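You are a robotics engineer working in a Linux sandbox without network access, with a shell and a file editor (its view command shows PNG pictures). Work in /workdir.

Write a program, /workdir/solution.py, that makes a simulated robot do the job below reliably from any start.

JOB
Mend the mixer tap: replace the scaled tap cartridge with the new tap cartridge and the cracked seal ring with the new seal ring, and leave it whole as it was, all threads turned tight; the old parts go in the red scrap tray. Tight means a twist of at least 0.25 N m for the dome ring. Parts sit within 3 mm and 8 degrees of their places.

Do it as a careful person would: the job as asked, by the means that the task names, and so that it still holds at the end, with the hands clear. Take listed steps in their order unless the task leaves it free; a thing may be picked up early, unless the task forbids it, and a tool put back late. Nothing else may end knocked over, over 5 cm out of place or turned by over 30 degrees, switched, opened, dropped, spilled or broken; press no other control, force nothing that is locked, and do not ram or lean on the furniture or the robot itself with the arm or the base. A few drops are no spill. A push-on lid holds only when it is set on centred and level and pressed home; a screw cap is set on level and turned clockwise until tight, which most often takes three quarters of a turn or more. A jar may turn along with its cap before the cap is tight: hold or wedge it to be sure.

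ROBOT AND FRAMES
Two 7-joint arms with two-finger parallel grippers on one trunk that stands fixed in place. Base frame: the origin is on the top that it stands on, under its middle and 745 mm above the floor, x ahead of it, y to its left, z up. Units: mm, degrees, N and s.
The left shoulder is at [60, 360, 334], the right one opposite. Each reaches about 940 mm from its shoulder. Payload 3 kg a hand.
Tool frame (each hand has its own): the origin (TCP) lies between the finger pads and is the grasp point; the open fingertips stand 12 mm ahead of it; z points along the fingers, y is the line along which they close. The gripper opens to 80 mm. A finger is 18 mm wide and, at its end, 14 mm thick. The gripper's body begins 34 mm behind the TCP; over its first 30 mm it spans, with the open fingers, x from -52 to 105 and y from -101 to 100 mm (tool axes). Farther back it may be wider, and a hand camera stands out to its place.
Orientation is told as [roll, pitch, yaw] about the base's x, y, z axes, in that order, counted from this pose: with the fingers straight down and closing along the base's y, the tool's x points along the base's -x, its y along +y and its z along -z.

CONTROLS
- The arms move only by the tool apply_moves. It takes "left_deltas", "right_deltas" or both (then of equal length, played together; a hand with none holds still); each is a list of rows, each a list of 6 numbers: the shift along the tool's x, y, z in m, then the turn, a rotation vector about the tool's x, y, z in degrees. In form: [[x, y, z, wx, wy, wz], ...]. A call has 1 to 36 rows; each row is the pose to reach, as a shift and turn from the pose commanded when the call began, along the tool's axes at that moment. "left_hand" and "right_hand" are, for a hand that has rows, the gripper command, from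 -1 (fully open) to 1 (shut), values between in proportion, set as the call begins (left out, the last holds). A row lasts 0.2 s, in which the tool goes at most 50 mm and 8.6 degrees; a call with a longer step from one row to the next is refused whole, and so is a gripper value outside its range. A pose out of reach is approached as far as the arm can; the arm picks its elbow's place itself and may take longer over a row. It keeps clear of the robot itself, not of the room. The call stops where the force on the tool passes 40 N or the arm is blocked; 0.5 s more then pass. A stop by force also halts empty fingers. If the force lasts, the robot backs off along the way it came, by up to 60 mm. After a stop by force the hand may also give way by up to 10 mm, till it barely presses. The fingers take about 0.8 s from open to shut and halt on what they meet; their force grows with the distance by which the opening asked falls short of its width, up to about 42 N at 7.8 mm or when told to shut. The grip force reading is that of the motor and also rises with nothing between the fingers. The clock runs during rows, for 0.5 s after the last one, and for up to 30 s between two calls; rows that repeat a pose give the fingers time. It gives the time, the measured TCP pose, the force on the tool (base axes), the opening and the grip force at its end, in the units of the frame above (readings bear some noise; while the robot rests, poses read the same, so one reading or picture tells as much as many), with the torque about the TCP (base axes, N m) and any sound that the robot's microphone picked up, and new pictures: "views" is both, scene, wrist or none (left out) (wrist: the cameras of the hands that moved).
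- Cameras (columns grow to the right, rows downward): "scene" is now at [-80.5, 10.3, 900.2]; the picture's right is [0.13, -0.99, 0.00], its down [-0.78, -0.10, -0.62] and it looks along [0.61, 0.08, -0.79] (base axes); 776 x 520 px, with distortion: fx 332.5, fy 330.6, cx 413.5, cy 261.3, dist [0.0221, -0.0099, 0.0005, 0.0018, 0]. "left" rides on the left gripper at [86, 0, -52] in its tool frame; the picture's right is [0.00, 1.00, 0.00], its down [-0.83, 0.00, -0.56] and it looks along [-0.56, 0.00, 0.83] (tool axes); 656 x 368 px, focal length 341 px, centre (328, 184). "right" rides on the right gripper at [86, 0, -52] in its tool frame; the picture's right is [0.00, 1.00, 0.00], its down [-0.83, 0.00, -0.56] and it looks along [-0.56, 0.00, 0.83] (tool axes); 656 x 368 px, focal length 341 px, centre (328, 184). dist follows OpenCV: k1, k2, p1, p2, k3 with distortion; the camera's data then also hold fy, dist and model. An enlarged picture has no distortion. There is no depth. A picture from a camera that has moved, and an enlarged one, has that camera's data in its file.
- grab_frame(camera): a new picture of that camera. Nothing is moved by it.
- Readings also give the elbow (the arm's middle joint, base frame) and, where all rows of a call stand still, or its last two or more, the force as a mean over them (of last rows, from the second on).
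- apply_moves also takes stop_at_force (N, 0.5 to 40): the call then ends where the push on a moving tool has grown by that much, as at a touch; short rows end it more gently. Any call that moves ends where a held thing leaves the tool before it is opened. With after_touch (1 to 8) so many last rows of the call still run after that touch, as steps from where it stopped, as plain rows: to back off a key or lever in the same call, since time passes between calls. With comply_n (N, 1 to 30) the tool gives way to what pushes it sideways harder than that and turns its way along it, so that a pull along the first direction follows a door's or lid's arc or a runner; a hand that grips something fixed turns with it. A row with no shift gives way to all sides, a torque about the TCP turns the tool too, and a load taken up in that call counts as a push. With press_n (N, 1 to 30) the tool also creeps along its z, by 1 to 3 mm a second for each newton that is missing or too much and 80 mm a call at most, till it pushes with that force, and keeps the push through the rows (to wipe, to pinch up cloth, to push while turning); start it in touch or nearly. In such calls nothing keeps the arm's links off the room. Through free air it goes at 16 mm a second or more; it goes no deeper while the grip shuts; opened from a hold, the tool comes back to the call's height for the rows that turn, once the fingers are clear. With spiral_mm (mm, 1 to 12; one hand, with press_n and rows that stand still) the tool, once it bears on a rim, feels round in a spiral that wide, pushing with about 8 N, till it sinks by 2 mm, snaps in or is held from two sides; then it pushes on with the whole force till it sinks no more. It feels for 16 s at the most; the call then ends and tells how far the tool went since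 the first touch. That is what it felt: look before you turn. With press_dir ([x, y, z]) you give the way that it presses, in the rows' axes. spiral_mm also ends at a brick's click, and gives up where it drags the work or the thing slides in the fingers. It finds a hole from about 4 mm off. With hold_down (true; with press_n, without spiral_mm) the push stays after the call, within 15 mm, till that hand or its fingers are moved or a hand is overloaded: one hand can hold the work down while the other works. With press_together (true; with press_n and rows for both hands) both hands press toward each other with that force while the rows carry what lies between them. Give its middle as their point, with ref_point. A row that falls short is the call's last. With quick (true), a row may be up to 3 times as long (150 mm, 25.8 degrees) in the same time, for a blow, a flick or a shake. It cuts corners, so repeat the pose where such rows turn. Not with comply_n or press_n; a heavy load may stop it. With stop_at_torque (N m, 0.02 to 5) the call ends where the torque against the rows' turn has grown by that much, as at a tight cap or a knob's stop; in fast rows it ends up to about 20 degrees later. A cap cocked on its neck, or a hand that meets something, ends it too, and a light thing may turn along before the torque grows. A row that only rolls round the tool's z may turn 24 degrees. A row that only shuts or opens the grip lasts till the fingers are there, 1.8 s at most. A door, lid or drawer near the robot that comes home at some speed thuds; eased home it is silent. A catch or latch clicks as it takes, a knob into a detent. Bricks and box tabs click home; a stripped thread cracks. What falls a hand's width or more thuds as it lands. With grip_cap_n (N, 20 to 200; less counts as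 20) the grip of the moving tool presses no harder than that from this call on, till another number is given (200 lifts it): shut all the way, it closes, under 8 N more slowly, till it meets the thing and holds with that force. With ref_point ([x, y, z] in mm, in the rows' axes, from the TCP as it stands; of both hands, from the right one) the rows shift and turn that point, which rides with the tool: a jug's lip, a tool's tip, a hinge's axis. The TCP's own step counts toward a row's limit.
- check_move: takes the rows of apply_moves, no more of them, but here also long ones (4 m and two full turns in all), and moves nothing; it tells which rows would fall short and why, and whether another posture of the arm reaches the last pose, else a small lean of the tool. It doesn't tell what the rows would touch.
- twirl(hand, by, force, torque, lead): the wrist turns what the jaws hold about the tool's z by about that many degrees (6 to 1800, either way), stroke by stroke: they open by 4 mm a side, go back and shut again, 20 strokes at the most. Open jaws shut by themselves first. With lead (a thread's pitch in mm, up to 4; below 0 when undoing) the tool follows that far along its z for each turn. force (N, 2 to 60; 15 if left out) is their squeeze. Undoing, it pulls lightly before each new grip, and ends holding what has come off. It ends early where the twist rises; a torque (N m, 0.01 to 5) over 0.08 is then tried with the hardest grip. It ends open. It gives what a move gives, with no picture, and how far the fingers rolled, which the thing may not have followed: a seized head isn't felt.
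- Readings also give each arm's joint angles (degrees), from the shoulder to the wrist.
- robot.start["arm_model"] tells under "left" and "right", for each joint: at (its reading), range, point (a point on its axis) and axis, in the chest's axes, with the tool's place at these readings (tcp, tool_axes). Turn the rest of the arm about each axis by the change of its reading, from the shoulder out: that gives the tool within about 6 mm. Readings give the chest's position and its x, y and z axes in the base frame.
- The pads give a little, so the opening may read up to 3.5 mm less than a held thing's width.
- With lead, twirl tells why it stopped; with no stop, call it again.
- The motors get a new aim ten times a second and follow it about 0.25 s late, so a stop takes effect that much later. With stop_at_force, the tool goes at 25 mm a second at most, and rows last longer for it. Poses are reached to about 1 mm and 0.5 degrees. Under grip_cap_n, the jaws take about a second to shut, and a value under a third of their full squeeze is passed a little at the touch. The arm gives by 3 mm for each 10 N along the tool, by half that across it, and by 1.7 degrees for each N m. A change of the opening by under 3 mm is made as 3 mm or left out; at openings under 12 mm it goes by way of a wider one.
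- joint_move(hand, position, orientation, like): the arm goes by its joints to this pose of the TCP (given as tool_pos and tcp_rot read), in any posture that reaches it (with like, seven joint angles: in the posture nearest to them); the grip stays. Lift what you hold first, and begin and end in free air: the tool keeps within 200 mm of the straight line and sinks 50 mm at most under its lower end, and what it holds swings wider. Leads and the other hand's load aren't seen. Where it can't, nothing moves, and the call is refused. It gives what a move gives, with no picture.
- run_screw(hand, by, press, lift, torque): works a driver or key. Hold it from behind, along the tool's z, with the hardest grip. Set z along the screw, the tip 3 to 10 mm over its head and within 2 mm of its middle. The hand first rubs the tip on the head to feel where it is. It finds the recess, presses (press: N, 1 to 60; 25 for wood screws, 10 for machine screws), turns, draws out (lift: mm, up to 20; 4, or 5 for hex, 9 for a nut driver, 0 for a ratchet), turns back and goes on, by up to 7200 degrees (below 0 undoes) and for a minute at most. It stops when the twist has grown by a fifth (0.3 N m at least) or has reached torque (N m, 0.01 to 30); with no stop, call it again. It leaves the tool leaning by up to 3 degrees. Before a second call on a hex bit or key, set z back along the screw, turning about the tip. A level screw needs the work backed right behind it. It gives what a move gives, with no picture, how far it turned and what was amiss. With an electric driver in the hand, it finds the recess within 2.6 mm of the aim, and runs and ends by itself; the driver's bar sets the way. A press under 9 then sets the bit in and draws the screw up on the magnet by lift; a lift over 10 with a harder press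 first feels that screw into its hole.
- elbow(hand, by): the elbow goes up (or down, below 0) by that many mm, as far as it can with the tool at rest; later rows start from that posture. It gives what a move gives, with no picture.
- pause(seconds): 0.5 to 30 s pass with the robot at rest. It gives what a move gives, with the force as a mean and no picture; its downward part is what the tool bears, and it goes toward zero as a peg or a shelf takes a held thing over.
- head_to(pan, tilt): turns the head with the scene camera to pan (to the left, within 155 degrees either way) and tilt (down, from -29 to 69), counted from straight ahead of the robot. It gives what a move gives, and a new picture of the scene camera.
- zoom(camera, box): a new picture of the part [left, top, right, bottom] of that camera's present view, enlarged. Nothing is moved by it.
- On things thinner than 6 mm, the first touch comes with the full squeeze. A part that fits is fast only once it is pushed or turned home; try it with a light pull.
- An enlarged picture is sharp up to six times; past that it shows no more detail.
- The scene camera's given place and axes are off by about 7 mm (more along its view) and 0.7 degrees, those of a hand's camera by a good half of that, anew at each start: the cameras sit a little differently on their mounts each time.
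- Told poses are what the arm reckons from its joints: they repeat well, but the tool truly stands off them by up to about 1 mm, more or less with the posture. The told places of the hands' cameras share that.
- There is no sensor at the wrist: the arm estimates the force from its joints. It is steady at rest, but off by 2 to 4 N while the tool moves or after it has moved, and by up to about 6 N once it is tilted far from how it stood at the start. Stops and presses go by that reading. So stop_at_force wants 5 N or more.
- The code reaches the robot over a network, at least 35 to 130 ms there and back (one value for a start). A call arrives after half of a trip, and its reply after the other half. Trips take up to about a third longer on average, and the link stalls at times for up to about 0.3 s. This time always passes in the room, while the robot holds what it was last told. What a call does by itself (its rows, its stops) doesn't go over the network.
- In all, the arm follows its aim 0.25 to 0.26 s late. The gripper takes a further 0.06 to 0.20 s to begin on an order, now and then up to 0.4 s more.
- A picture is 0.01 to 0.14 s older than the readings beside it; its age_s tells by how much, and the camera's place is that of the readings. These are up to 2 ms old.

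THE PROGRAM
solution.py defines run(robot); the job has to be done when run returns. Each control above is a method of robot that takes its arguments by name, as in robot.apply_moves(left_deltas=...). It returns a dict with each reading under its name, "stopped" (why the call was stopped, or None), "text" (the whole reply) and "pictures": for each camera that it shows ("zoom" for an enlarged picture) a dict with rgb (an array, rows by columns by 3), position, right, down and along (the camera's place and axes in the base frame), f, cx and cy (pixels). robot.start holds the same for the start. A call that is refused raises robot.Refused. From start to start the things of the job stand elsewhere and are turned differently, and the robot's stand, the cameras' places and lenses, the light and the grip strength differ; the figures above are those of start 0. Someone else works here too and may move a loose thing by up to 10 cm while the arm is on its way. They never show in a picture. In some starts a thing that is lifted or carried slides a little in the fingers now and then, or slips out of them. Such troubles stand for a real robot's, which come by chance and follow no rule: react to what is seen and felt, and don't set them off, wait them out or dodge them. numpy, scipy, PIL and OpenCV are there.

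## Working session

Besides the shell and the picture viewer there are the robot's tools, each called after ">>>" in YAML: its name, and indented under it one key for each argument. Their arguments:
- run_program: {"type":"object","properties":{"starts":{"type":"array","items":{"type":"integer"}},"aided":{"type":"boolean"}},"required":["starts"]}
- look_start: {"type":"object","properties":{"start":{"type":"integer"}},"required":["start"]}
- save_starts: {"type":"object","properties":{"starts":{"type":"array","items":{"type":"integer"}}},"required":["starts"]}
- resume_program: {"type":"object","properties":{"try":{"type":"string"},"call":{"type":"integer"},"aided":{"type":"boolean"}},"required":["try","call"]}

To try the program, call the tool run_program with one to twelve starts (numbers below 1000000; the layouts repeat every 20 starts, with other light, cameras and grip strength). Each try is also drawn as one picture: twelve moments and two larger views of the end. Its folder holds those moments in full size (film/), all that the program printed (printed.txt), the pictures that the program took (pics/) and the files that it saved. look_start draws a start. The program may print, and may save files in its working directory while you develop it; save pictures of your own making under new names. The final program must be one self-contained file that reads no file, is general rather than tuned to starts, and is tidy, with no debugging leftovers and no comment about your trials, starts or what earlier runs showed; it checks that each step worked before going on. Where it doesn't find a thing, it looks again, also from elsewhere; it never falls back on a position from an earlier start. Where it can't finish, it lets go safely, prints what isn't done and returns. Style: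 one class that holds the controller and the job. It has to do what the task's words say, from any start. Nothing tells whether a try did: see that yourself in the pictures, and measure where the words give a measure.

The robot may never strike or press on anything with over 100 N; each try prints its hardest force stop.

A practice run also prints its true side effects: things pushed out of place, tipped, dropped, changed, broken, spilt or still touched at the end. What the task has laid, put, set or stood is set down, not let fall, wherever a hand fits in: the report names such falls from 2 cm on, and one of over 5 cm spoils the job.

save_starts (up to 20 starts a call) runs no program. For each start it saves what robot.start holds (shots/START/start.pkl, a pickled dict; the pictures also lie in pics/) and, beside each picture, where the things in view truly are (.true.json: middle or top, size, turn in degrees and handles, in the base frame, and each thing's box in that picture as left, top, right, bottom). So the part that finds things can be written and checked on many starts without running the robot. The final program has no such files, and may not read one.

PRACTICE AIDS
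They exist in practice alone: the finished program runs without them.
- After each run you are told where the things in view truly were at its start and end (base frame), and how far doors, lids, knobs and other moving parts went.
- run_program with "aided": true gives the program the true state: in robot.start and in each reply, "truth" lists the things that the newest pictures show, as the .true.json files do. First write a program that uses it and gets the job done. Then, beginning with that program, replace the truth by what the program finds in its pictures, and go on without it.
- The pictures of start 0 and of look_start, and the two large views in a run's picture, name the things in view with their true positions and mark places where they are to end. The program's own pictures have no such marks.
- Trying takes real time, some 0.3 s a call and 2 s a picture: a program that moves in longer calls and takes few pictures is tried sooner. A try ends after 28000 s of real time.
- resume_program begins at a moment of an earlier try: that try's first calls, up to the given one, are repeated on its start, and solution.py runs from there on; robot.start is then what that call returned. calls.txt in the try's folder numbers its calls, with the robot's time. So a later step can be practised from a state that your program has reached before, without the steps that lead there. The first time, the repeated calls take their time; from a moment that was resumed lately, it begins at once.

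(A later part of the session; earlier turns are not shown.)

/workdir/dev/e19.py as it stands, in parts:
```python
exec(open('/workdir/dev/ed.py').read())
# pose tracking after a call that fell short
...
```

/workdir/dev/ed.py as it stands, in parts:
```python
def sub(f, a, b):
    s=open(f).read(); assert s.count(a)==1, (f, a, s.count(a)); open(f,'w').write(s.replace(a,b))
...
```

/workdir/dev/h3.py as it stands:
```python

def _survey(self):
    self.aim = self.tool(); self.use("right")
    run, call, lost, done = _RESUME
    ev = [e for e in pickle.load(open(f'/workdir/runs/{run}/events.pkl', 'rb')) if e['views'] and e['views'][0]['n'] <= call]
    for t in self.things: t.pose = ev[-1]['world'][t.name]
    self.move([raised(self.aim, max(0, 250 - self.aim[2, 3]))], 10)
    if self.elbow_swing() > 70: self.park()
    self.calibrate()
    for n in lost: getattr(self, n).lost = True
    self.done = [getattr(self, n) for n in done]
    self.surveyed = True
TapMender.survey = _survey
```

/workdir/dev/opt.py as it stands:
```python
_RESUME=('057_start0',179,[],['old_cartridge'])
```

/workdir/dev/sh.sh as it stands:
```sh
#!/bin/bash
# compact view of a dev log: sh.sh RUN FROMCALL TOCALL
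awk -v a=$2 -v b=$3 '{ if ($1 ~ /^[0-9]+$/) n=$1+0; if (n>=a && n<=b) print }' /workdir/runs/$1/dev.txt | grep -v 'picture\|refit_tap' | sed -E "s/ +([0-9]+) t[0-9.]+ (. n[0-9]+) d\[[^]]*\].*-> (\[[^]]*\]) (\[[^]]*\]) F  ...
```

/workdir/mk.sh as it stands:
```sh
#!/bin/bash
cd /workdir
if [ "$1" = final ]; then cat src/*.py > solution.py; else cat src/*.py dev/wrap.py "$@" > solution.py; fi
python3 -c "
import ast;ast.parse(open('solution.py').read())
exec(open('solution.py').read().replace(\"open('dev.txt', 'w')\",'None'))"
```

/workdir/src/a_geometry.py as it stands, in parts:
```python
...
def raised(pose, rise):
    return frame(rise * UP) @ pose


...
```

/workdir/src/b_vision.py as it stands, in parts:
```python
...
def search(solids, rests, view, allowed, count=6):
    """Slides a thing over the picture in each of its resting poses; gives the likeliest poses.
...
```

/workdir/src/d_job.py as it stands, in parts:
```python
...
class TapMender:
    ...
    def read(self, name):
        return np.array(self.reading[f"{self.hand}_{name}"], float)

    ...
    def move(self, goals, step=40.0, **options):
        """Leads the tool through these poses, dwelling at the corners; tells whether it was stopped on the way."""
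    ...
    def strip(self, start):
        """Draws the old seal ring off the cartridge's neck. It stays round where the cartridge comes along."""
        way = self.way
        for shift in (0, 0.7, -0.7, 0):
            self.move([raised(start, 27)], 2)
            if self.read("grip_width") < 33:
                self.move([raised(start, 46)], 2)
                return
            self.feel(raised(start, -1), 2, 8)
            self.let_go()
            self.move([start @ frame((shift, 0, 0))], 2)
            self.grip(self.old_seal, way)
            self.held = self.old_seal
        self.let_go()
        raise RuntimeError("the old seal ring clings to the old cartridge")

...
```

```bash
cd /workdir; grep -v '^    ' runs/058_start0/dev.txt | cut -c1-220 | head -120; ls runs/058_start0/ runs/058_start0/pics | head -60
```

```text
  calibrate [1.3s] p [500.2, 19.6, 0.0] yaw 45.1 tilt 0.0 | err [-0.9, -1.2, -0.0] true yaw 45.0 tilt 0 like 0.69 mount [0.4, 1.2, -3.3]
# scrap old seal ring (call 18 t354.2)
  spot [0.1s] scrap tray: p [672.5, 88.8, 12.1] yaw 45.1 tilt 0.0 | err [-1.5, -1.2, -0.4] true yaw 45.0 tilt 0 like [0.82, 0.87]
  spot [0.1s] old seal ring: p [645.2, 59.7, 48.1] yaw 46.6 tilt 0.0 | err [-0.8, -1.3, 0.1] true yaw 47.0 tilt 0 like [0.63, 0.6] tint -0.08
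# pick_up old seal ring (call 26 t365.1)
  choose [0.1s] [645.2, 59.7, 56.1, 181.6, 0.0, 0.0]
  confirm [0.0s] old seal ring p [645.3, 59.9, 48.1] yaw 46.6 tilt 0.0 | err [-0.7, -1.1, 0.1] true yaw 47.0 tilt 0 like 0.60
# strip (call 32 t374.2)
  !! strip: the old seal ring clings to the old cartridge
  !! pick_up: the old seal ring clings to the old cartridge
  !! scrap: the old seal ring clings to the old cartridge
# free_hand (call 53 t414.6)
# scrap old seal ring (call 54 t417.5)
  spot [0.1s] scrap tray: p [672.5, 88.6, 12.2] yaw 45.2 tilt 0.0 | err [-1.5, -1.4, -0.3] true yaw 45.0 tilt 0 like [0.82, 0.88]
  spot [0.6s] old seal ring: p [647.0, 58.6, 47.9] yaw 46.6 tilt 0.0 | err [-1.0, -1.4, -0.1] true yaw 48.0 tilt 0 like [0.54, 0.71] tint -0.08
# pick_up old seal ring (call 63 t427.9)
  choose [0.1s] [647.0, 58.6, 55.9, 121.6, 0.0, 0.0]
  confirm [0.0s] old seal ring p [646.9, 58.6, 47.9] yaw 46.6 tilt 0.0 | err [-1.1, -1.4, -0.1] true yaw 48.0 tilt 0 like 0.64
# strip (call 69 t436.9)
  !! strip: the old seal ring clings to the old cartridge
  !! pick_up: the old seal ring clings to the old cartridge
  !! scrap: the old seal ring clings to the old cartridge
# free_hand (call 90 t476.3)
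# scrap old seal ring (call 91 t479.2)
  spot [0.1s] scrap tray: p [672.6, 88.8, 11.9] yaw 45.1 tilt 0.0 | err [-1.4, -1.2, -0.6] true yaw 45.0 tilt 0 like [0.84, 0.87]
  spot [0.1s] old seal ring: p [646.3, 58.5, 47.6] yaw 46.6 tilt 0.0 | err [-0.7, -1.5, -0.4] true yaw 51.0 tilt 0 like [0.64, 0.61] tint -0.08
# pick_up old seal ring (call 100 t489.1)
  choose [0.1s] [646.3, 58.5, 55.6, 91.6, 0.0, 0.0]
  confirm [0.0s] old seal ring p [646.1, 58.7, 47.6] yaw 46.6 tilt 0.0 | err [-0.9, -1.3, -0.4] true yaw 51.0 tilt 0 like 0.64
# strip (call 106 t497.9)
  !! strip: the old seal ring clings to the old cartridge
  !! pick_up: the old seal ring clings to the old cartridge
  !! scrap: the old seal ring clings to the old cartridge
# free_hand (call 127 t538.1)
# scrap old seal ring (call 128 t541.1)
  spot [0.1s] scrap tray: p [672.7, 88.7, 11.9] yaw 45.1 tilt 0.0 | err [-1.3, -1.3, -0.6] true yaw 45.0 tilt 0 like [0.87, 0.83]
  spot [0.1s] old seal ring: p [645.0, 59.3, 47.8] yaw 46.8 tilt 0.0 | err [-1.0, -1.7, -0.2] true yaw 51.0 tilt 0 like [0.63, 0.64] tint -0.08
# pick_up old seal ring (call 137 t551.6)
  choose [0.1s] [645.0, 59.3, 55.8, 196.8, 0.0, 0.0]
  confirm [0.0s] old seal ring p [645.0, 59.6, 47.8] yaw 46.8 tilt 0.0 | err [-1.0, -1.4, -0.2] true yaw 51.0 tilt 0 like 0.57
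# strip (call 143 t563.5)
  !! strip: the old seal ring clings to the old cartridge
  !! pick_up: the old seal ring clings to the old cartridge
  !! scrap: the old seal ring clings to the old cartridge
# free_hand (call 164 t603.5)
# scrap old seal ring (call 165 t606.5)
  spot [0.1s] scrap tray: p [672.7, 88.8, 11.9] yaw 45.1 tilt 0.0 | err [-1.3, -1.2, -0.6] true yaw 45.0 tilt 0 like [0.84, 0.87]
  spot [0.6s] old seal ring: p [645.7, 59.2, 48.0] yaw 46.6 tilt 0.0 | err [-1.3, -0.8, -0.0] true yaw 48.0 tilt 0 like [0.66, 0.69] tint -0.08
# refit new cartridge (call 174 t617.2)
# fit_cartridge (call 174 t617.2)
  refit_tap [0.1s] p [500.3, 19.6, 0.0] yaw 45.0 tilt 0.0 | err [-0.8, -1.3, -0.0] true yaw 45.0 tilt 0 like 0.55
  spot [1.1s] new cartridge: p [479.0, 139.4, 12.1] yaw -70.7 tilt 0.0 | err [-0.4, -1.1, 0.1] true yaw -71.0 tilt 0 like [0.86, 0.71, 0.75] tint 0.07
# pick_up new cartridge (call 184 t631.7)
  choose [0.0s] [479.0, 139.4, 75.6, 19.3, 0.0, 0.0]
  confirm [0.0s] new cartridge p [479.0, 139.2, 12.1] yaw -70.7 tilt 0.0 | err [-0.5, -1.3, 0.1] true yaw -71.0 tilt 0 like 0.72
# insert (call 193 t651.6)
  check_grip [0.2s] new cartridge: True diff [-0.8, 0.1, -0.1] rot [0.3, 0.4, -0.1] like 0.75 p [500.2, 19.6, 105.9] yaw 45.0 tilt 0.8 | err [-1.1, -1.3, -0.1] true yaw 44.0 tilt 1
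  refit_tap [0.1s] p [500.2, 19.6, 0.0] yaw 45.1 tilt 0.0 | err [-0.9, -1.2, -0.0] true yaw 45.0 tilt 0 like 0.58
  spot [0.1s] new cartridge: p [500.4, 19.4, 64.4] yaw 44.7 tilt 0.0 | err [-0.5, -1.7, 0.4] true yaw 45.0 tilt 0 like [0.77, 0.81] tint -0.03
# refit new seal ring (call 203 t665.3)
# fit_seal (call 203 t665.3)
  refit_tap [0.1s] p [500.2, 19.6, 0.0] yaw 45.0 tilt 0.0 | err [-0.9, -1.3, -0.0] true yaw 45.0 tilt 0 like 0.58
  spot [0.1s] new cartridge: p [500.3, 19.5, 64.1] yaw 44.5 tilt 0.0 | err [-0.6, -1.6, 0.1] true yaw 45.0 tilt 0 like [0.82, 0.77] tint -0.03
  spot [0.1s] new seal ring: p [610.2, 200.6, 20.6] yaw -0.0 tilt 0.0 | err [-0.8, -0.4, 0.6] true yaw 45.0 tilt 0 like [0.72, 0.64] tint 0.12
# pick_up new seal ring (call 211 t674.6)
  choose [0.0s] [600.3, 190.6, 35.1, 135.0, 0.0, 0.0]
  confirm [0.0s] new seal ring p [610.3, 200.3, 20.6] yaw -0.0 tilt 0.0 | err [-0.7, -0.7, 0.6] true yaw 45.0 tilt 0 like 0.75
  !! pick_up: the new seal ring slipped out of the fingers
  !! fit_seal: the new seal ring slipped out of the fingers
  !! refit: the new seal ring slipped out of the fingers
# free_hand (call 218 t685.8)
# recover new seal ring (call 220 t689.8)
  spot [1.4s] new seal ring: p [623.1, 191.2, 19.1] yaw -0.2 tilt 21.0 | err [-1.1, -0.5, -0.1] true yaw 42.0 tilt 21 like [0.84, 0.73] tint 0.11
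# refit new seal ring (call 225 t695.9)
# fit_seal (call 225 t695.9)
  refit_tap [0.1s] p [500.2, 19.7, 0.0] yaw 45.2 tilt 0.0 | err [-0.8, -1.1, -0.0] true yaw 45.0 tilt 0 like 0.60
  spot [0.1s] new cartridge: p [500.4, 19.6, 64.2] yaw 44.3 tilt 0.0 | err [-0.6, -1.5, 0.2] true yaw 45.0 tilt 0 like [0.83, 0.76] tint -0.03
  spot [0.0s] new seal ring: p [622.6, 191.3, 19.0] yaw -0.2 tilt 20.9 | err [-1.5, -0.4, -0.2] true yaw 42.0 tilt 21 like [0.84, 0.76] tint 0.11
# pick_up new seal ring (call 233 t707.3)
  choose [0.0s] [616.6, 178.4, 33.4, 132.9, 3.5, -20.6]
  confirm [0.0s] new seal ring p [623.1, 191.2, 19.0] yaw -0.2 tilt 20.9 | err [-1.1, -0.5, -0.2] true yaw 42.0 tilt 21 like 0.48
# put_down (call 241 t718.2)
  choose [0.0s] [516.4, 153.6, 26.4, 120.0, 0.0, 0.0]
  spot [0.1s] new seal ring: p [528.1, 160.4, 12.4] yaw -15.3 tilt 0.0 | err [-0.9, -1.6, 0.4] true yaw 32.0 tilt 0 like [0.81, 0.8] tint 0.12
# pick_up new seal ring (call 250 t734.8)
  choose [0.1s] [528.1, 160.4, 24.1, 134.7, 0.0, 0.0]
  confirm [0.0s] new seal ring p [528.3, 160.4, 12.4] yaw -15.3 tilt 0.0 | err [-0.7, -1.6, 0.4] true yaw 32.0 tilt 0 like 0.79
  check_grip [0.1s] new seal ring: True diff [0.3, 0.3, 0.0] rot [0.0, -0.1, 0.2] like 0.22 p [500.4, 19.2, 143.9] yaw -15.0 tilt 0.4 | err [-0.6, -0.8, -0.1] true yaw 34.0 tilt 1
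# insert (call 261 t752.4)
  check_grip [0.1s] new seal ring: True diff [-0.2, 0.2, -0.0] rot [-0.0, -0.1, 0.0] like 0.66 p [500.8, 19.7, 120.7] yaw -15.1 tilt 0.3 | err [-0.2, -1.3, 0.7] true yaw 33.0 tilt 0
  refit_tap [0.1s] p [500.1, 19.6, 0.0] yaw 45.0 tilt 0.0 | err [-1.1, -1.3, -0.0] true yaw 45.0 tilt 0 like 0.53
  spot [0.1s] new seal ring: p [500.0, 19.5, 96.0] yaw -15.2 tilt 0.0 | err [-1.0, -1.5, 0.0] true yaw 33.0 tilt 0 like [0.72, 0.64] tint 0.11
# refit dome ring (call 272 t764.8)
# fit_dome (call 272 t764.8)
  refit_tap [0.1s] p [500.2, 19.7, 0.0] yaw 45.0 tilt 0.0 | err [-0.9, -1.2, -0.0] true yaw 45.0 tilt 0 like 0.53
  spot [0.1s] new seal ring: p [500.2, 19.7, 95.8] yaw -15.1 tilt 0.0 | err [-0.8, -1.3, -0.2] true yaw 33.0 tilt 0 like [0.64, 0.7] tint 0.11
  spot [0.1s] dome ring: p [445.6, -135.5, 12.3] yaw -89.7 tilt 0.0 | err [-1.4, -1.5, 0.3] true yaw 154.0 tilt 0 like [0.62, 0.66]
# pick_up dome ring (call 280 t774.9)
  choose [0.0s] [445.6, -135.5, 26.8, 120.3, 0.0, 0.0]
  confirm [0.0s] dome ring p [445.4, -135.7, 12.3] yaw -89.7 tilt 0.0 | err [-1.6, -1.7, 0.3] true yaw 154.0 tilt 0 like 0.63
# insert (call 288 t790.3)
  check_grip [0.2s] dome ring: True diff [-0.4, 0.1, 0.9] rot [0.2, -1.3, -0.0] like 0.56 p [500.4, 19.2, 139.2] yaw -4.2 tilt 1.2 | err [-0.3, -0.7, 0.2] true yaw -116.0 tilt 0
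# tighten (call 293 t799.0)
  choose [0.0s] [500.4, 19.8, 104.9, 175.8, -0.1, 0.1]
  confirm [0.0s] dome ring p [500.5, 19.7, 90.4] yaw -4.2 tilt 0.1 | err [-0.5, -1.3, -0.6] true yaw -117.0 tilt 0 like 0.62
  refit_tap [0.1s] p [500.4, 19.9, 0.0] yaw 45.4 tilt 0.0 | err [-0.6, -0.9, -0.0] true yaw 45.0 tilt 0 like 0.38
  spot [0.1s] dome ring: p [500.0, 19.1, 86.9] yaw 44.8 tilt 0.0 | err [-1.0, -1.9, 0.9] true yaw -132.0 tilt 0 like [0.59, 0.56]
# refit lever (call 331 t862.2)
# fit_lever (call 331 t862.2)
  refit_tap [0.1s] p [500.0, 19.7, 0.0] yaw 45.1 tilt 0.0 | err [-1.1, -1.1, -0.0] true yaw 45.0 tilt 0 like 0.58
  spot [0.1s] new cartridge: p [499.6, 19.4, 63.7] yaw 44.2 tilt 0.0 | err [-1.4, -0.7, -0.3] true yaw 44.0 tilt 0 like [0.74, 0.79] tint 0.00
  spot [0.1s] lever: p [342.6, -63.8, 12.3] yaw 7.6 tilt 0.0 | err [-0.1, -1.1, 0.3] true yaw 6.0 tilt 0 like [0.56, 0.57]
# pick_up lever (call 339 t871.9)
  choose [0.0s] [342.6, -63.8, 26.8, 97.6, 0.0, 0.0]
  confirm [0.1s] lever p [342.6, -63.7, 12.3] yaw 7.8 tilt 0.0 | err [0.0, -1.0, 0.3] true yaw 6.0 tilt 0 like 0.62
# insert (call 347 t886.0)
  check_grip [0.2s] lever: True diff [-0.4, 0.2, -0.0] rot [0.2, 0.2, 0.6] like 0.58 p [499.8, 19.6, 140.8] yaw 43.5 tilt 0.2 | err [-0.8, -0.1, 0.8] true yaw 43.0 tilt 0
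  refit_tap [0.1s] p [500.2, 19.7, 0.0] yaw 45.2 tilt 0.0 | err [-0.8, -1.1, -0.0] true yaw 45.0 tilt 0 like 0.56
  spot [0.1s] lever: p [500.3, 19.8, 115.2] yaw 44.6 tilt 0.0 | err [-0.9, -0.4, 0.2] true yaw 44.0 tilt 0 like [0.68, 0.59]
  spot [0.1s] scrap tray: p [672.5, 88.6, 11.8] yaw 45.1 tilt 0.0 | err [-1.5, -1.4, -0.7] true yaw 45.0 tilt 0 like [0.87, 0.85]
runs/058_start0/:
calls.txt
dev.txt
events.pkl
film
film.png
pics
printed.txt
solution.py

runs/058_start0/pics:
213_right.json
213_right.png
215_right.json
215_right.png
217_right.json
217_right.png
219_right.json
219_right.png
221_right.json
221_right.png
223_right.json
223_right.png
226_right.json
226_right.png
228_right.json
228_right.png
230_right.json
230_right.png
232_right.json
232_right.png
234_right.json
234_right.png
236_right.json
236_right.png
239_right.json
239_right.png
270_right.json
270_right.png
272_right.json
272_right.png
274_right.json
274_right.png
276_right.json
276_right.png
279_right.json
279_right.png
309_right.json
309_right.png
312_right.json
312_right.png
314_right.json
314_right.png
316_right.json
316_right.png
319_right.json
319_right.png
349_right.json
349_right.png
351_right.json
```

View /workdir/runs/058_start0/film.png

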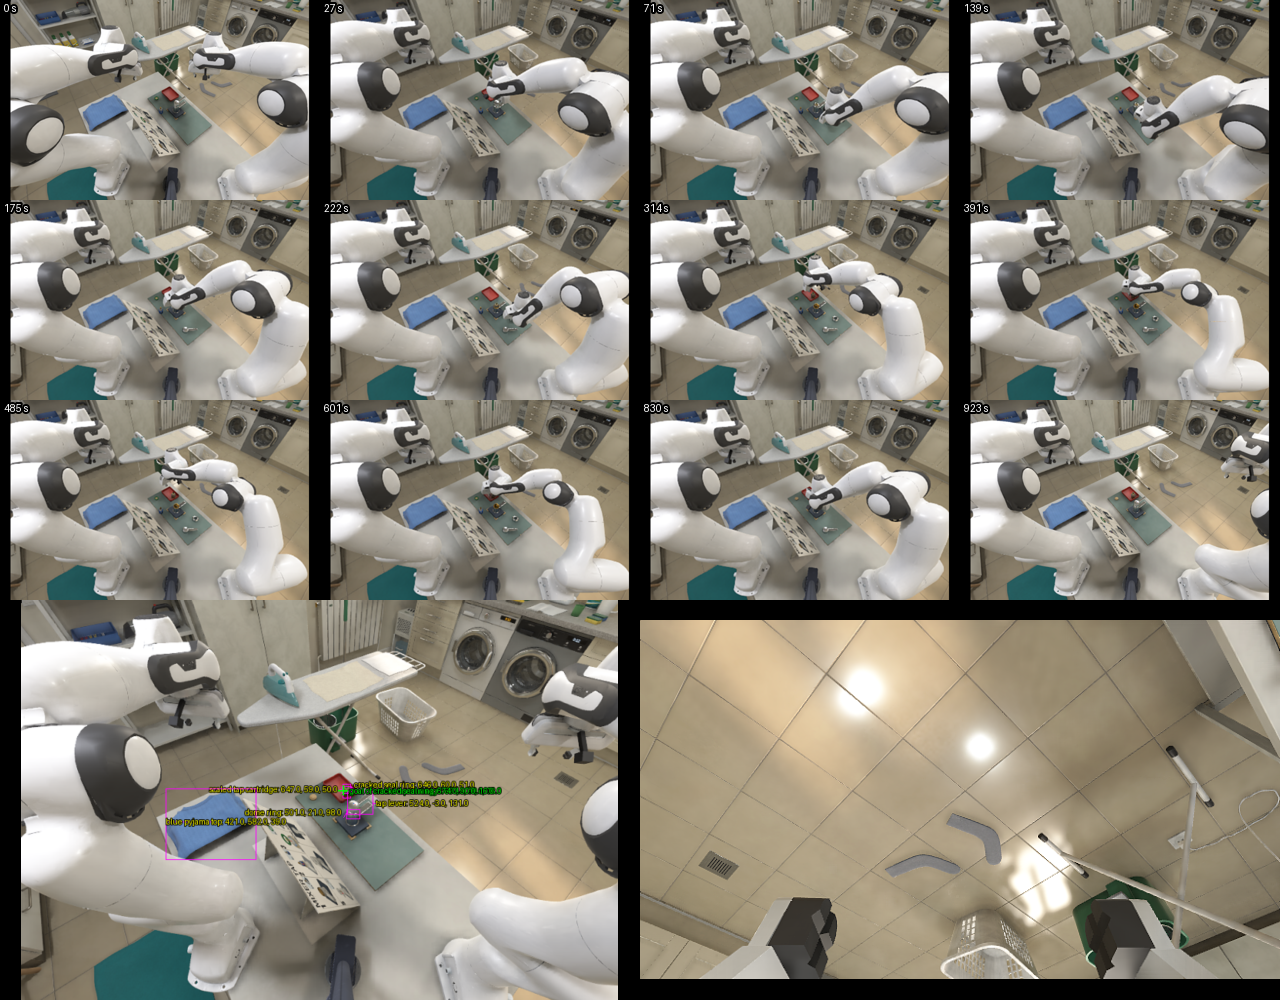

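```bash
cd /workdir; dev/sh.sh 058_start0 28 56; echo; dev/sh.sh 056_start38 120 140 | head -5; grep -n 'strip\|pick_up old seal' runs/057_start*/dev.txt | head -30
```

```text
28 r n8 [645.5, 59.3, 83.6] [0.1, -0.2, -178.4] F[0.4, -0.7, 0.7] w 50.0 J [5, 58, 42, 81, -42, 57, -125]   
  confirm [0.0s] old seal ring p [645.3, 59.9, 48.1] yaw 46.6 tilt 0.0 | err [-0.7, -1.1, 0.1] true yaw 47.0 tilt 0 like 0.60
30 r n6 [645.6, 59.6, 56.2] [0.1, -0.2, -178.4] F[0.0, 1.4, 1.2] w 50.0 J [6, 61, 40, 80, -43, 55, -125]   
31 r n1 [645.5, 59.6, 56.3] [0.1, -0.2, -178.4] F[0.1, 1.4, 1.2] w 37.0 J [6, 61, 40, 80, -43, 55, -125]   
32 r n8 [644.8, 60.1, 70.5] [0.1, -0.2, -178.4] F[0.7, 1.5, -0.8] w 37.0 J [6, 59, 41, 81, -42, 56, -125]   
# strip (call 32 t374.2)
33 r n7 [645.8, 59.6, 83.1] [0.1, -0.1, -178.4] F[0.2, 0.8, -2.1] w 37.0 J [5, 58, 41, 81, -42, 57, -125]   
34 r n14 [645.7, 59.4, 56.2] [0.1, -0.2, -178.4] F[-0.1, 1.6, 2.0] w 37.0 J [6, 60, 40, 80, -43, 55, -125]  STOP stopped in row 14 (right hand): the force on the tool changed 
35 r n1 [645.7, 59.4, 56.1] [0.1, -0.2, -178.4] F[-0.1, 1.6, 1.5] w 50.0 J [6, 60, 40, 80, -43, 55, -125]   
36 r n1 [645.7, 59.4, 56.2] [0.1, -0.2, -178.4] F[-0.1, 1.7, 1.5] w 50.0 J [6, 60, 40, 80, -43, 55, -125]   
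37 r n1 [645.5, 59.9, 56.2] [0.1, 0.3, -178.4] F[-0.9, 1.6, -0.1] w 37.0 J [6, 60, 40, 80, -43, 55, -125]   
38 r n14 [645.0, 59.9, 83.4] [0.1, 0.3, -178.4] F[-0.6, 2.0, 0.2] w 37.0 J [5, 58, 41, 82, -42, 56, -125]   
39 r n15 [645.8, 59.9, 56.3] [0.1, -0.1, -178.4] F[2.4, -0.2, 2.1] w 37.0 J [6, 60, 40, 80, -43, 55, -125]   
40 r n1 [645.4, 59.5, 55.0] [0.1, -0.1, -178.4] F[1.4, 0.6, 0.3] w 50.0 J [6, 60, 40, 80, -43, 55, -125]   
41 r n1 [645.7, 59.7, 56.2] [0.1, -0.1, -178.4] F[1.4, 0.8, 0.0] w 50.0 J [6, 60, 40, 80, -43, 55, -125]   
42 r n1 [645.7, 59.7, 56.0] [0.1, -0.1, -178.4] F[1.3, 0.8, 0.1] w 37.0 J [6, 60, 40, 80, -43, 55, -125]   
43 r n14 [645.4, 60.2, 82.8] [0.1, -0.1, -178.4] F[0.9, 1.0, 0.3] w 37.0 J [6, 58, 41, 81, -41, 57, -125]   
44 r n14 [646.0, 59.4, 56.1] [0.1, -0.1, -178.4] F[0.3, 0.1, 1.1] w 37.0 J [7, 60, 39, 80, -42, 55, -125]   
45 r n1 [645.9, 59.5, 55.0] [0.1, -0.1, -178.4] F[-0.2, -0.5, 0.0] w 50.0 J [7, 60, 39, 80, -42, 55, -125]   
46 r n1 [645.0, 59.4, 56.2] [0.1, -0.1, -178.4] F[0.3, 1.4, -1.0] w 50.0 J [6, 60, 39, 80, -42, 55, -125]   
47 r n1 [644.9, 59.5, 56.1] [0.1, -0.1, -178.6] F[0.9, 1.8, 0.1] w 37.0 J [7, 60, 39, 80, -42, 55, -125]   
48 r n14 [644.8, 59.6, 82.6] [0.1, -0.1, -178.6] F[0.1, 2.8, -0.3] w 37.0 J [6, 58, 40, 81, -41, 57, -125]   
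49 r n14 [645.6, 60.3, 71.9] [0.1, -0.1, -178.6] F[-0.9, 1.0, 0.2] w 37.0 J [6, 59, 40, 81, -41, 56, -125]  STOP stopped in row 9 (right hand): the force on the tool changed b
50 r n1 [645.6, 60.3, 71.9] [0.1, -0.1, -178.6] F[-0.9, 1.0, 0.2] w 50.0 J [6, 59, 40, 81, -41, 56, -125]   
51 r n8 [644.9, 59.4, 56.3] [0.1, -0.1, -178.6] F[-0.1, 0.5, 0.0] w 50.0 J [7, 60, 39, 80, -42, 55, -125]   
52 r n1 [644.9, 59.4, 56.3] [0.1, -0.1, -178.6] F[0.1, 0.5, 0.1] w 37.0 J [7, 60, 39, 80, -42, 55, -125]   
53 r n1 [644.9, 59.4, 56.3] [0.1, -0.1, -178.6] F[0.0, 0.5, 0.0] w 50.0 J [7, 60, 39, 80, -42, 55, -125]   
  !! strip: the old seal ring clings to the old cartridge
  !! pick_up: the old seal ring clings to the old cartridge
  !! scrap: the old seal ring clings to the old cartridge
# free_hand (call 53 t414.6)
54 r n12 [645.4, 59.2, 170.0] [0.1, -0.1, -178.6] F[-0.6, -0.7, -0.3] w 50.0 J [4, 50, 44, 82, -36, 63, -127]   
# scrap old seal ring (call 54 t417.5)
55 r n6 [672.3, 88.8, 170.2] [0.1, -0.3, 141.5] F[-1.0, 1.3, 0.4] w 50.0 J [14, 55, 36, 67, -31, 67, -92]   
56 r n1 [672.3, 88.8, 170.6] [0.1, -0.3, 141.3] F[0.1, 2.4, 0.6] w 79.9 J [14, 55, 36, 67, -31, 67, -92]   

120 r n13 [546.6, 84.8, 109.1] [0.4, 0.0, 147.7] F[-0.8, 1.3, 2.0] w 80.1 J [10, 43, 37, 100, -34, 49, -85]   
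  spot [0.1s] old seal ring: p [546.7, 84.3, 48.1] yaw 45.2 tilt 0.0 like [0.61, 0.65] tint -0.08
# scrap old seal ring (call 121 t203.3)
122 r n2 [579.0, 64.3, 170.8] [-0.1, -0.1, 144.3] F[0.5, 0.8, 0.7] w 80.1 J [6, 39, 39, 97, -29, 54, -88]   
124 r n13 [578.9, 64.1, 169.4] [-0.1, 0.0, 54.1] F[1.4, 1.7, -0.9] w 80.1 J [19, 34, 23, 98, -16, 51, -5]   
runs/057_start0/dev.txt:252:# pick_up old seal ring (call 180 t326.7)
runs/057_start0/dev.txt:292:# pick_up old seal ring (call 206 t378.1)
runs/057_start0/dev.txt:392:# pick_up old seal ring (call 282 t550.5)
runs/057_start1/dev.txt:239:# pick_up old seal ring (call 168 t270.9)
runs/057_start1/dev.txt:288:# pick_up old seal ring (call 200 t313.0)
runs/057_start1/dev.txt:323:# pick_up old seal ring (call 226 t355.2)
runs/057_start1/dev.txt:371:# pick_up old seal ring (call 257 t401.8)
runs/057_start1/dev.txt:414:# pick_up old seal ring (call 285 t443.9)
runs/057_start2/dev.txt:173:# pick_up old seal ring (call 129 t218.3)
runs/057_start3/dev.txt:198:# pick_up old seal ring (call 148 t257.7)
runs/057_start4/dev.txt:175:# pick_up old seal ring (call 131 t212.7)
runs/057_start5/dev.txt:242:# pick_up old seal ring (call 169 t314.0)
runs/057_start5/dev.txt:289:# pick_up old seal ring (call 193 t354.1)
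runs/057_start6/dev.txt:185:# pick_up old seal ring (call 136 t224.9)
runs/057_start6/dev.txt:234:# pick_up old seal ring (call 168 t270.4)
runs/057_start6/dev.txt:269:# pick_up old seal ring (call 194 t313.0)
runs/057_start6/dev.txt:331:# pick_up old seal ring (call 232 t366.5)
runs/057_start7/dev.txt:175:# pick_up old seal ring (call 131 t206.1)
```

```bash
cd /workdir; dev/sh.sh 057_start0 176 215; echo; dev/sh.sh 057_start2 131 142; dev/sh.sh 057_start3 150 160; ls runs/058_start0/film
```

```text
  spot [0.1s] scrap tray: p [672.5, 88.7, 11.9] yaw 45.6 tilt 0.0 | err [-1.5, -1.3, -0.6] true yaw 45.0 tilt 0 like [0.84, 0.87]
177 r n2 [646.2, 59.4, 109.7] [0.0, -0.3, 50.6] F[-0.4, 1.7, -0.1] w 79.9 J [30, 46, 7, 84, -6, 50, -12]   
179 r n13 [645.7, 59.9, 109.4] [0.1, 0.1, 140.7] F[0.2, 1.4, 0.8] w 79.9 J [18, 48, 23, 83, -22, 53, -94]   
  spot [0.1s] old seal ring: p [645.4, 59.6, 48.3] yaw 46.6 tilt 0.0 | err [-0.6, -1.4, 0.3] true yaw 47.0 tilt 0 like [0.66, 0.63] tint -0.08
# pick_up old seal ring (call 180 t326.7)
  choose [0.1s] [645.4, 59.6, 56.3, 196.6, 0.0, 0.0]
181 r n1 [645.6, 60.1, 109.4] [0.1, 0.1, 140.5] F[0.1, 1.5, 0.8] w 50.0 J [18, 48, 23, 83, -22, 53, -93]   
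182 r n10 [645.6, 59.4, 83.7] [0.2, 0.0, -163.3] F[0.6, 0.2, 1.3] w 50.0 J [12, 54, 32, 82, -32, 53, -145]   
  confirm [0.0s] old seal ring p [645.4, 60.0, 48.3] yaw 46.6 tilt 0.0 | err [-0.6, -1.0, 0.3] true yaw 47.0 tilt 0 like 0.56
184 r n6 [644.9, 60.2, 56.0] [0.2, 0.0, -163.3] F[0.6, 1.4, 0.6] w 50.0 J [12, 56, 30, 81, -33, 51, -144]   
185 r n1 [645.0, 60.1, 56.0] [0.2, 0.0, -163.3] F[0.5, 1.7, 0.4] w 35.9 J [12, 56, 30, 81, -33, 51, -144]   
186 r n8 [646.0, 59.7, 70.2] [0.2, 0.0, -163.3] F[0.7, 1.2, -1.5] w 35.9 J [12, 55, 31, 82, -32, 52, -144]   
187 r n16 [645.5, 60.4, 101.9] [0.2, 0.0, -163.3] F[-1.0, 1.4, -1.4] w 35.9 J [11, 52, 32, 82, -31, 55, -145]   
# put_down scrap tray (call 187 t339.6)
  choose [0.2s] [699.5, 116.3, 29.4, 225.6, 0.0, 0.0]
188 r n8 [699.9, 116.2, 105.7] [-0.1, 0.3, -134.5] F[1.1, -0.5, 0.2] w 35.9 J [22, 71, 34, 45, -34, 71, -179]   
  confirm [0.0s] scrap tray p [672.8, 88.8, 11.9] yaw 45.6 tilt 0.0 | err [-1.2, -1.2, -0.6] true yaw 45.0 tilt 0 like 0.61
190 r n15 [700.2, 116.8, 55.8] [-0.1, 0.3, -134.5] F[-0.5, 0.3, 0.3] w 35.9 J [24, 77, 33, 40, -34, 68, -180]  STOP stopped in row 13 (right hand): the force on the tool chang
  !! put_down: the old seal ring met something on its way down
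  !! scrap: the old seal ring met something on its way down
# free_hand (call 190 t345.3)
191 r n11 [699.9, 115.9, 75.9] [-0.4, 0.0, -134.5] F[0.1, 1.3, -1.8] w 35.9 J [23, 75, 33, 42, -34, 70, -180]   
# put_down (call 191 t348.1)
  choose [0.7s] [509.5, -113.9, 25.5, 45.0, 0.0, 0.0]
192 r n25 [531.8, -86.9, 110.6] [0.4, 0.4, 67.0] F[-0.6, 1.1, 0.7] w 17.4 J [17, 21, 13, 128, -8, 33, -31]   
193 r n5 [509.0, -114.1, 106.0] [-0.2, -0.1, 44.9] F[1.3, -0.2, 0.8] w 17.4 J [19, 17, 9, 135, -6, 28, -12]   
194 r n16 [509.0, -114.2, 29.4] [-0.2, 0.0, 45.0] F[-0.2, 0.9, 1.1] w 17.4 J [21, 28, 6, 133, -9, 19, -9]   
195 r n5 [509.1, -114.2, 24.9] [-0.2, -0.1, 45.0] F[-0.4, 0.1, 1.3] w 17.4 J [22, 29, 6, 133, -10, 18, -9]   
196 r n1 [509.0, -114.1, 24.8] [0.0, 0.2, 45.0] F[0.5, 0.3, 1.1] w 50.3 J [21, 29, 6, 132, -9, 19, -10]   
197 r n15 [509.2, -114.0, 169.5] [0.1, 0.2, 45.0] F[0.7, 1.3, 0.4] w 50.3 J [18, 9, 11, 135, -3, 37, -14]   
# scrap old seal ring (call 197 t366.2)
198 r n7 [672.9, 89.4, 170.3] [0.2, 0.0, 51.0] F[-0.7, 0.5, 1.1] w 50.3 J [29, 50, 11, 68, -9, 63, -11]   
199 r n1 [673.1, 88.3, 170.3] [0.1, -0.1, 51.0] F[-0.5, -0.6, -0.2] w 79.9 J [29, 49, 11, 68, -9, 63, -11]   
201 r n13 [672.8, 89.2, 170.3] [0.1, 0.1, 141.3] F[0.0, 1.3, 0.2] w 79.9 J [20, 52, 26, 68, -22, 65, -95]   
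  spot [0.1s] scrap tray: p [672.7, 88.6, 12.2] yaw 45.5 tilt 0.0 | err [-1.3, -1.4, -0.3] true yaw 45.0 tilt 0 like [0.83, 0.83]
203 r n7 [509.2, -115.1, 100.1] [-0.1, 0.0, 133.9] F[-0.5, 0.7, 0.3] w 79.9 J [-1, 20, 27, 134, -19, 29, -92]   
205 r n13 [509.9, -115.2, 99.4] [0.0, -0.2, 43.3] F[0.8, 0.5, -0.1] w 79.9 J [16, 18, 12, 135, -8, 27, -9]   
  spot [0.1s] old seal ring: p [509.2, -114.2, 12.6] yaw -105.0 tilt 0.0 | err [-0.8, -1.2, 0.6] true yaw -105.0 tilt 0 like [0.63, 0.6] tint -0.07
# pick_up old seal ring (call 206 t378.1)
  choose [0.1s] [509.2, -114.2, 24.3, 60.0, 0.0, 0.0]
207 r n1 [509.6, -114.7, 99.4] [0.0, -0.2, 43.5] F[0.6, 0.4, -0.3] w 50.0 J [16, 18, 12, 135, -8, 27, -9]   
208 r n8 [509.0, -114.5, 48.6] [0.1, 0.0, 60.0] F[0.4, 1.1, 0.0] w 50.0 J [15, 26, 12, 134, -14, 22, -22]   
  confirm [0.0s] old seal ring p [509.1, -114.3, 12.6] yaw -105.0 tilt 0.0 | err [-0.9, -1.3, 0.6] true yaw -105.0 tilt 0 like 0.56
210 r n5 [509.5, -114.3, 24.4] [0.1, 0.0, 60.1] F[-1.1, 1.9, 0.7] w 50.0 J [16, 30, 10, 132, -15, 19, -21]   
211 r n1 [509.2, -114.3, 24.5] [0.1, -0.1, 60.1] F[0.2, 1.3, -0.6] w 17.4 J [16, 30, 10, 132, -15, 19, -21]   
212 r n8 [509.4, -114.7, 38.3] [0.1, -0.1, 60.0] F[-0.6, 1.0, -1.3] w 17.4 J [16, 28, 11, 133, -14, 20, -21]   
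213 r n17 [508.6, -114.8, 71.1] [0.1, -0.1, 60.0] F[0.5, 2.1, 1.3] w 17.4 J [14, 22, 13, 134, -12, 24, -23]   
# put_down scrap tray (call 213 t391.2)
  choose [0.2s] [700.0, 116.4, 29.7, 225.5, 0.0, 0.0]
214 r n25 [690.6, 107.6, 108.4] [-0.2, -0.1, -141.6] F[-0.5, 0.3, -0.7] w 17.4 J [18, 67, 36, 53, -36, 68, -170]   
215 r n3 [699.9, 116.8, 104.6] [0.3, 0.0, -134.6] F[-0.2, 0.5, -0.1] w 17.4 J [22, 72, 36, 43, -36, 72, -178]   

131 r n6 [576.1, 63.4, 84.2] [-0.1, -0.1, 119.9] F[0.7, -0.3, 2.0] w 49.9 J [10, 46, 33, 98, -32, 46, -62]   
  confirm [0.0s] old seal ring p [576.3, 63.2, 48.2] yaw 44.9 tilt 0.0 | err [-0.7, 1.2, 0.2] true yaw 45.0 tilt 0 like 0.67
133 r n6 [576.2, 62.8, 56.5] [0.0, -0.1, 119.9] F[0.7, -0.6, 0.8] w 49.9 J [12, 48, 31, 97, -34, 44, -61]   
134 r n1 [576.2, 62.8, 56.6] [0.0, -0.1, 119.9] F[0.6, -0.7, 0.9] w 36.8 J [11, 48, 31, 97, -34, 44, -61]   
135 r n8 [576.0, 63.5, 70.5] [0.0, -0.1, 119.9] F[1.3, 0.2, 0.1] w 36.8 J [11, 47, 32, 98, -33, 45, -61]   
136 r n16 [576.3, 63.2, 102.6] [0.0, -0.1, 119.9] F[0.8, 0.6, -1.9] w 17.3 J [10, 44, 34, 98, -31, 48, -62]   
# put_down scrap tray (call 136 t230.9)
  choose [0.3s] [630.2, 119.1, 29.6, 225.0, 0.0, 0.0]
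137 r n19 [630.3, 119.3, 104.1] [-0.1, -0.2, -135.2] F[0.5, -0.3, -0.8] w 17.3 J [10, 63, 47, 72, -46, 64, -165]   
  confirm [0.0s] scrap tray p [602.4, 91.8, 12.1] yaw 45.0 tilt 0.0 | err [-0.6, 1.8, -0.4] true yaw 45.0 tilt 0 like 0.71
139 r n15 [630.4, 119.0, 33.3] [-0.1, -0.2, -134.7] F[0.7, 0.8, -0.3] w 17.3 J [12, 69, 43, 70, -48, 59, -165]   
140 r n5 [630.5, 119.1, 28.2] [-0.1, -0.2, -134.7] F[-0.7, 0.3, -1.1] w 17.3 J [12, 70, 43, 69, -48, 59, -165]   
141 r n1 [630.6, 119.0, 28.3] [-0.1, -0.2, -135.2] F[-0.6, -0.2, -1.1] w 50.2 J [12, 70, 43, 69, -48, 59, -164]   
142 r n14 [630.5, 118.6, 99.8] [-0.4, 0.1, 145.1] F[-0.9, -0.7, 0.5] w 50.2 J [15, 58, 37, 74, -37, 59, -88]   
150 l n5 [647.4, 99.3, 84.7] [-0.1, 0.1, -24.1] F[0.7, 0.4, -0.1] w 50.1 J [18, 36, 7, 106, -6, 39, 4]   
  confirm [0.0s] old seal ring p [646.6, 99.4, 48.6] yaw 50.9 tilt 0.0 | err [-0.4, 0.4, 0.6] true yaw 52.0 tilt 0 like 0.67
152 l n6 [646.6, 99.0, 56.2] [-0.1, 0.0, -24.1] F[0.2, 0.5, 1.0] w 50.1 J [18, 39, 6, 105, -6, 36, 4]   
153 l n1 [646.6, 99.0, 56.3] [-0.1, 0.0, -24.1] F[0.2, 0.4, 1.0] w 37.0 J [18, 39, 6, 105, -6, 36, 4]   
154 l n8 [646.3, 99.5, 70.7] [-0.1, 0.0, -24.1] F[0.3, 0.9, -1.7] w 37.0 J [18, 38, 6, 106, -6, 37, 4]   
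155 l n16 [646.0, 99.3, 102.5] [-0.1, 0.0, -24.1] F[-0.5, 0.7, -1.6] w 18.2 J [18, 34, 7, 106, -6, 40, 4]   
# put_down scrap tray (call 155 t269.9)
  choose [0.2s] [695.8, 159.7, 29.8, -129.5, 0.0, 0.0]
156 l n19 [695.8, 159.5, 105.6] [0.1, 0.1, -129.4] F[0.3, 1.0, -0.3] w 18.2 J [-5, 40, 25, 99, -22, 45, -98]   
  confirm [0.0s] scrap tray p [671.1, 129.8, 12.3] yaw 50.5 tilt 0.0 | err [-0.9, -0.2, -0.2] true yaw -129.0 tilt 0 like 0.60
158 l n15 [696.3, 159.9, 34.0] [0.1, 0.0, -129.5] F[-0.6, 1.5, 1.4] w 18.2 J [-2, 48, 22, 97, -26, 40, -97]   
159 l n6 [695.6, 159.7, 28.8] [0.1, 0.0, -129.5] F[1.6, 2.5, 1.1] w 18.2 J [-2, 49, 22, 97, -26, 39, -97]   
160 l n1 [695.6, 159.7, 28.8] [0.1, 0.0, -129.5] F[1.5, 2.4, 1.1] w 50.4 J [-2, 49, 22, 97, -26, 39, -97]   
00_0s.png
01_27s.png
02_71s.png
03_139s.png
04_175s.png
05_222s.png
06_314s.png
07_391s.png
08_485s.png
09_601s.png
10_830s.png
11_923s.png
```

```bash
cd /workdir; cat dev/ed.py; cat > dev/e20.py <<'EOF'
exec(open('/workdir/dev/ed.py').read())
sub(D, '''            self.move([raised(start, 27)], 2)
            if self.read("grip_width") < 33:
                self.move([raised(start, 46)], 2)
                return
''', '''            self.move([raised(start, 46)], 2)
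            if self.read("grip_width") < 33:
                return
''')
EOF
python3 dev/e20.py; ./mk.sh dev/h3.py dev/opt.py
python3 - <<'EOF'
import glob,re
rows=[]
for f in sorted(glob.glob('/workdir/runs/05[0-7]_start*/dev.txt')):
    L=open(f).read().split('\n')
    for i,l in enumerate(L):
        if l.startswith('# pick_up old seal ring'):
            ws=[]
            for m in L[i+1:i+14]:
                if m.startswith('# '): break
                g=re.search(r'-> \[[^,]*, [^,]*, ([^\]]*)\].* w ([0-9.]+) g',m)
                if g: ws.append((float(g[1]),float(g[2])))
            if len(ws)>=3 and ws[-3][1]>30: rows.append((f.split('/')[-2],ws[-3:]))
for r in rows:
    if r[1][0][1]<36.6 or r[1][2][1]>30: print(r)
print(len(rows))
EOF
```

```text
def sub(f, a, b):
    s=open(f).read(); assert s.count(a)==1, (f, a, s.count(a)); open(f,'w').write(s.replace(a,b))
A='/workdir/src/a_geometry.py'; B='/workdir/src/b_vision.py'; C='/workdir/src/c_shapes.py'; D='/workdir/src/d_job.py'; W='/workdir/dev/wrap.py'
('055_start27', [(56.3, 36.0), (70.2, 36.0), (101.7, 17.5)])
('055_start28', [(55.4, 35.8), (69.5, 35.8), (101.5, 17.6)])
('055_start29', [(55.9, 36.0), (70.3, 36.0), (101.6, 17.2)])
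('055_start30', [(55.5, 36.0), (69.4, 36.0), (101.9, 17.4)])
('055_start34', [(56.4, 36.2), (69.2, 36.2), (101.9, 17.6)])
('055_start37', [(56.6, 36.0), (69.9, 36.0), (102.4, 17.5)])
('056_start38', [(55.9, 35.9), (69.9, 35.9), (102.1, 17.7)])
('056_start46', [(56.3, 35.8), (70.3, 35.8), (102.6, 17.6)])
('056_start47', [(55.4, 36.0), (69.3, 36.0), (101.7, 17.7)])
('057_start0', [(56.0, 35.9), (70.2, 35.9), (101.9, 35.9)])
('057_start0', [(67.3, 36.3), (81.5, 36.3), (114.0, 17.4)])
('057_start1', [(55.3, 36.2), (69.4, 36.2), (102.0, 17.3)])
('057_start6', [(55.7, 35.9), (70.1, 35.9), (102.7, 17.4)])
('057_start7', [(55.5, 36.0), (69.0, 36.0), (101.8, 17.5)])
33
```

>>> resume_program:
  try: "057_start0"
  call: 179
  aided: true

```text
start 0: the program ran to its end; ended at 730 s after 255 calls; force stops 0; side effects: none; picture: runs/059_start0/film.png
truly, at the start (base frame, mm): tap cartridge middle [479.0, 140.0, 46.0], turned -72.0 degrees; seal ring middle [612.0, 202.0, 23.0], turned 45.0 degrees; dome ring middle [502.0, 21.0, 98.0], turned 45.0 degrees; tap lever middle [525.0, -2.0, 131.0], turned 45.0 degrees; red scrap tray top [674.0, 90.0, 16.0], turned 45.0 degrees; tap body middle [521.0, 2.0, 54.0], turned 45.0 degrees; mixer tap board middle [513.0, 11.0, 11.0], turned 45.0 degrees; scrap tray middle [674.0, 90.0, 25.0], turned 45.0 degrees; mixer tap leaflet middle [270.0, 176.0, 133.0], turned 44.0 degrees; blue pyjama top middle [421.0, 582.0, 39.0], its own corners (two of the hem, then the upper outer ends) [[609.0, 566.0, 2.0], [404.0, 769.0, 2.0], [387.0, 647.0, 47.0], [481.0, 546.0, 47.0]], the middle of its top edge [491.0, 654.0, 47.0], 43% lying open
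truly, at the end (base frame, mm): dome ring middle [501.0, 21.0, 98.0], turned -132.0 degrees; tap lever middle [524.0, -2.0, 131.0], turned 45.0 degrees; scaled tap cartridge middle [648.0, 60.0, 50.0], turned 48.0 degrees; cracked seal ring middle [702.0, 117.0, 19.0], turned 76.0 degrees; red scrap tray top [674.0, 89.0, 16.0], turned 45.0 degrees; blue pyjama top middle [421.0, 582.0, 39.0], its own corners (two of the hem, then the upper outer ends) [[609.0, 566.0, 2.0], [404.0, 769.0, 2.0], [387.0, 647.0, 47.0], [481.0, 546.0, 47.0]], the middle of its top edge [491.0, 654.0, 47.0], 43% lying open
Trouble in fitting the new seal ring: the new seal ring slipped out of the fingers
The tap is mended.
```

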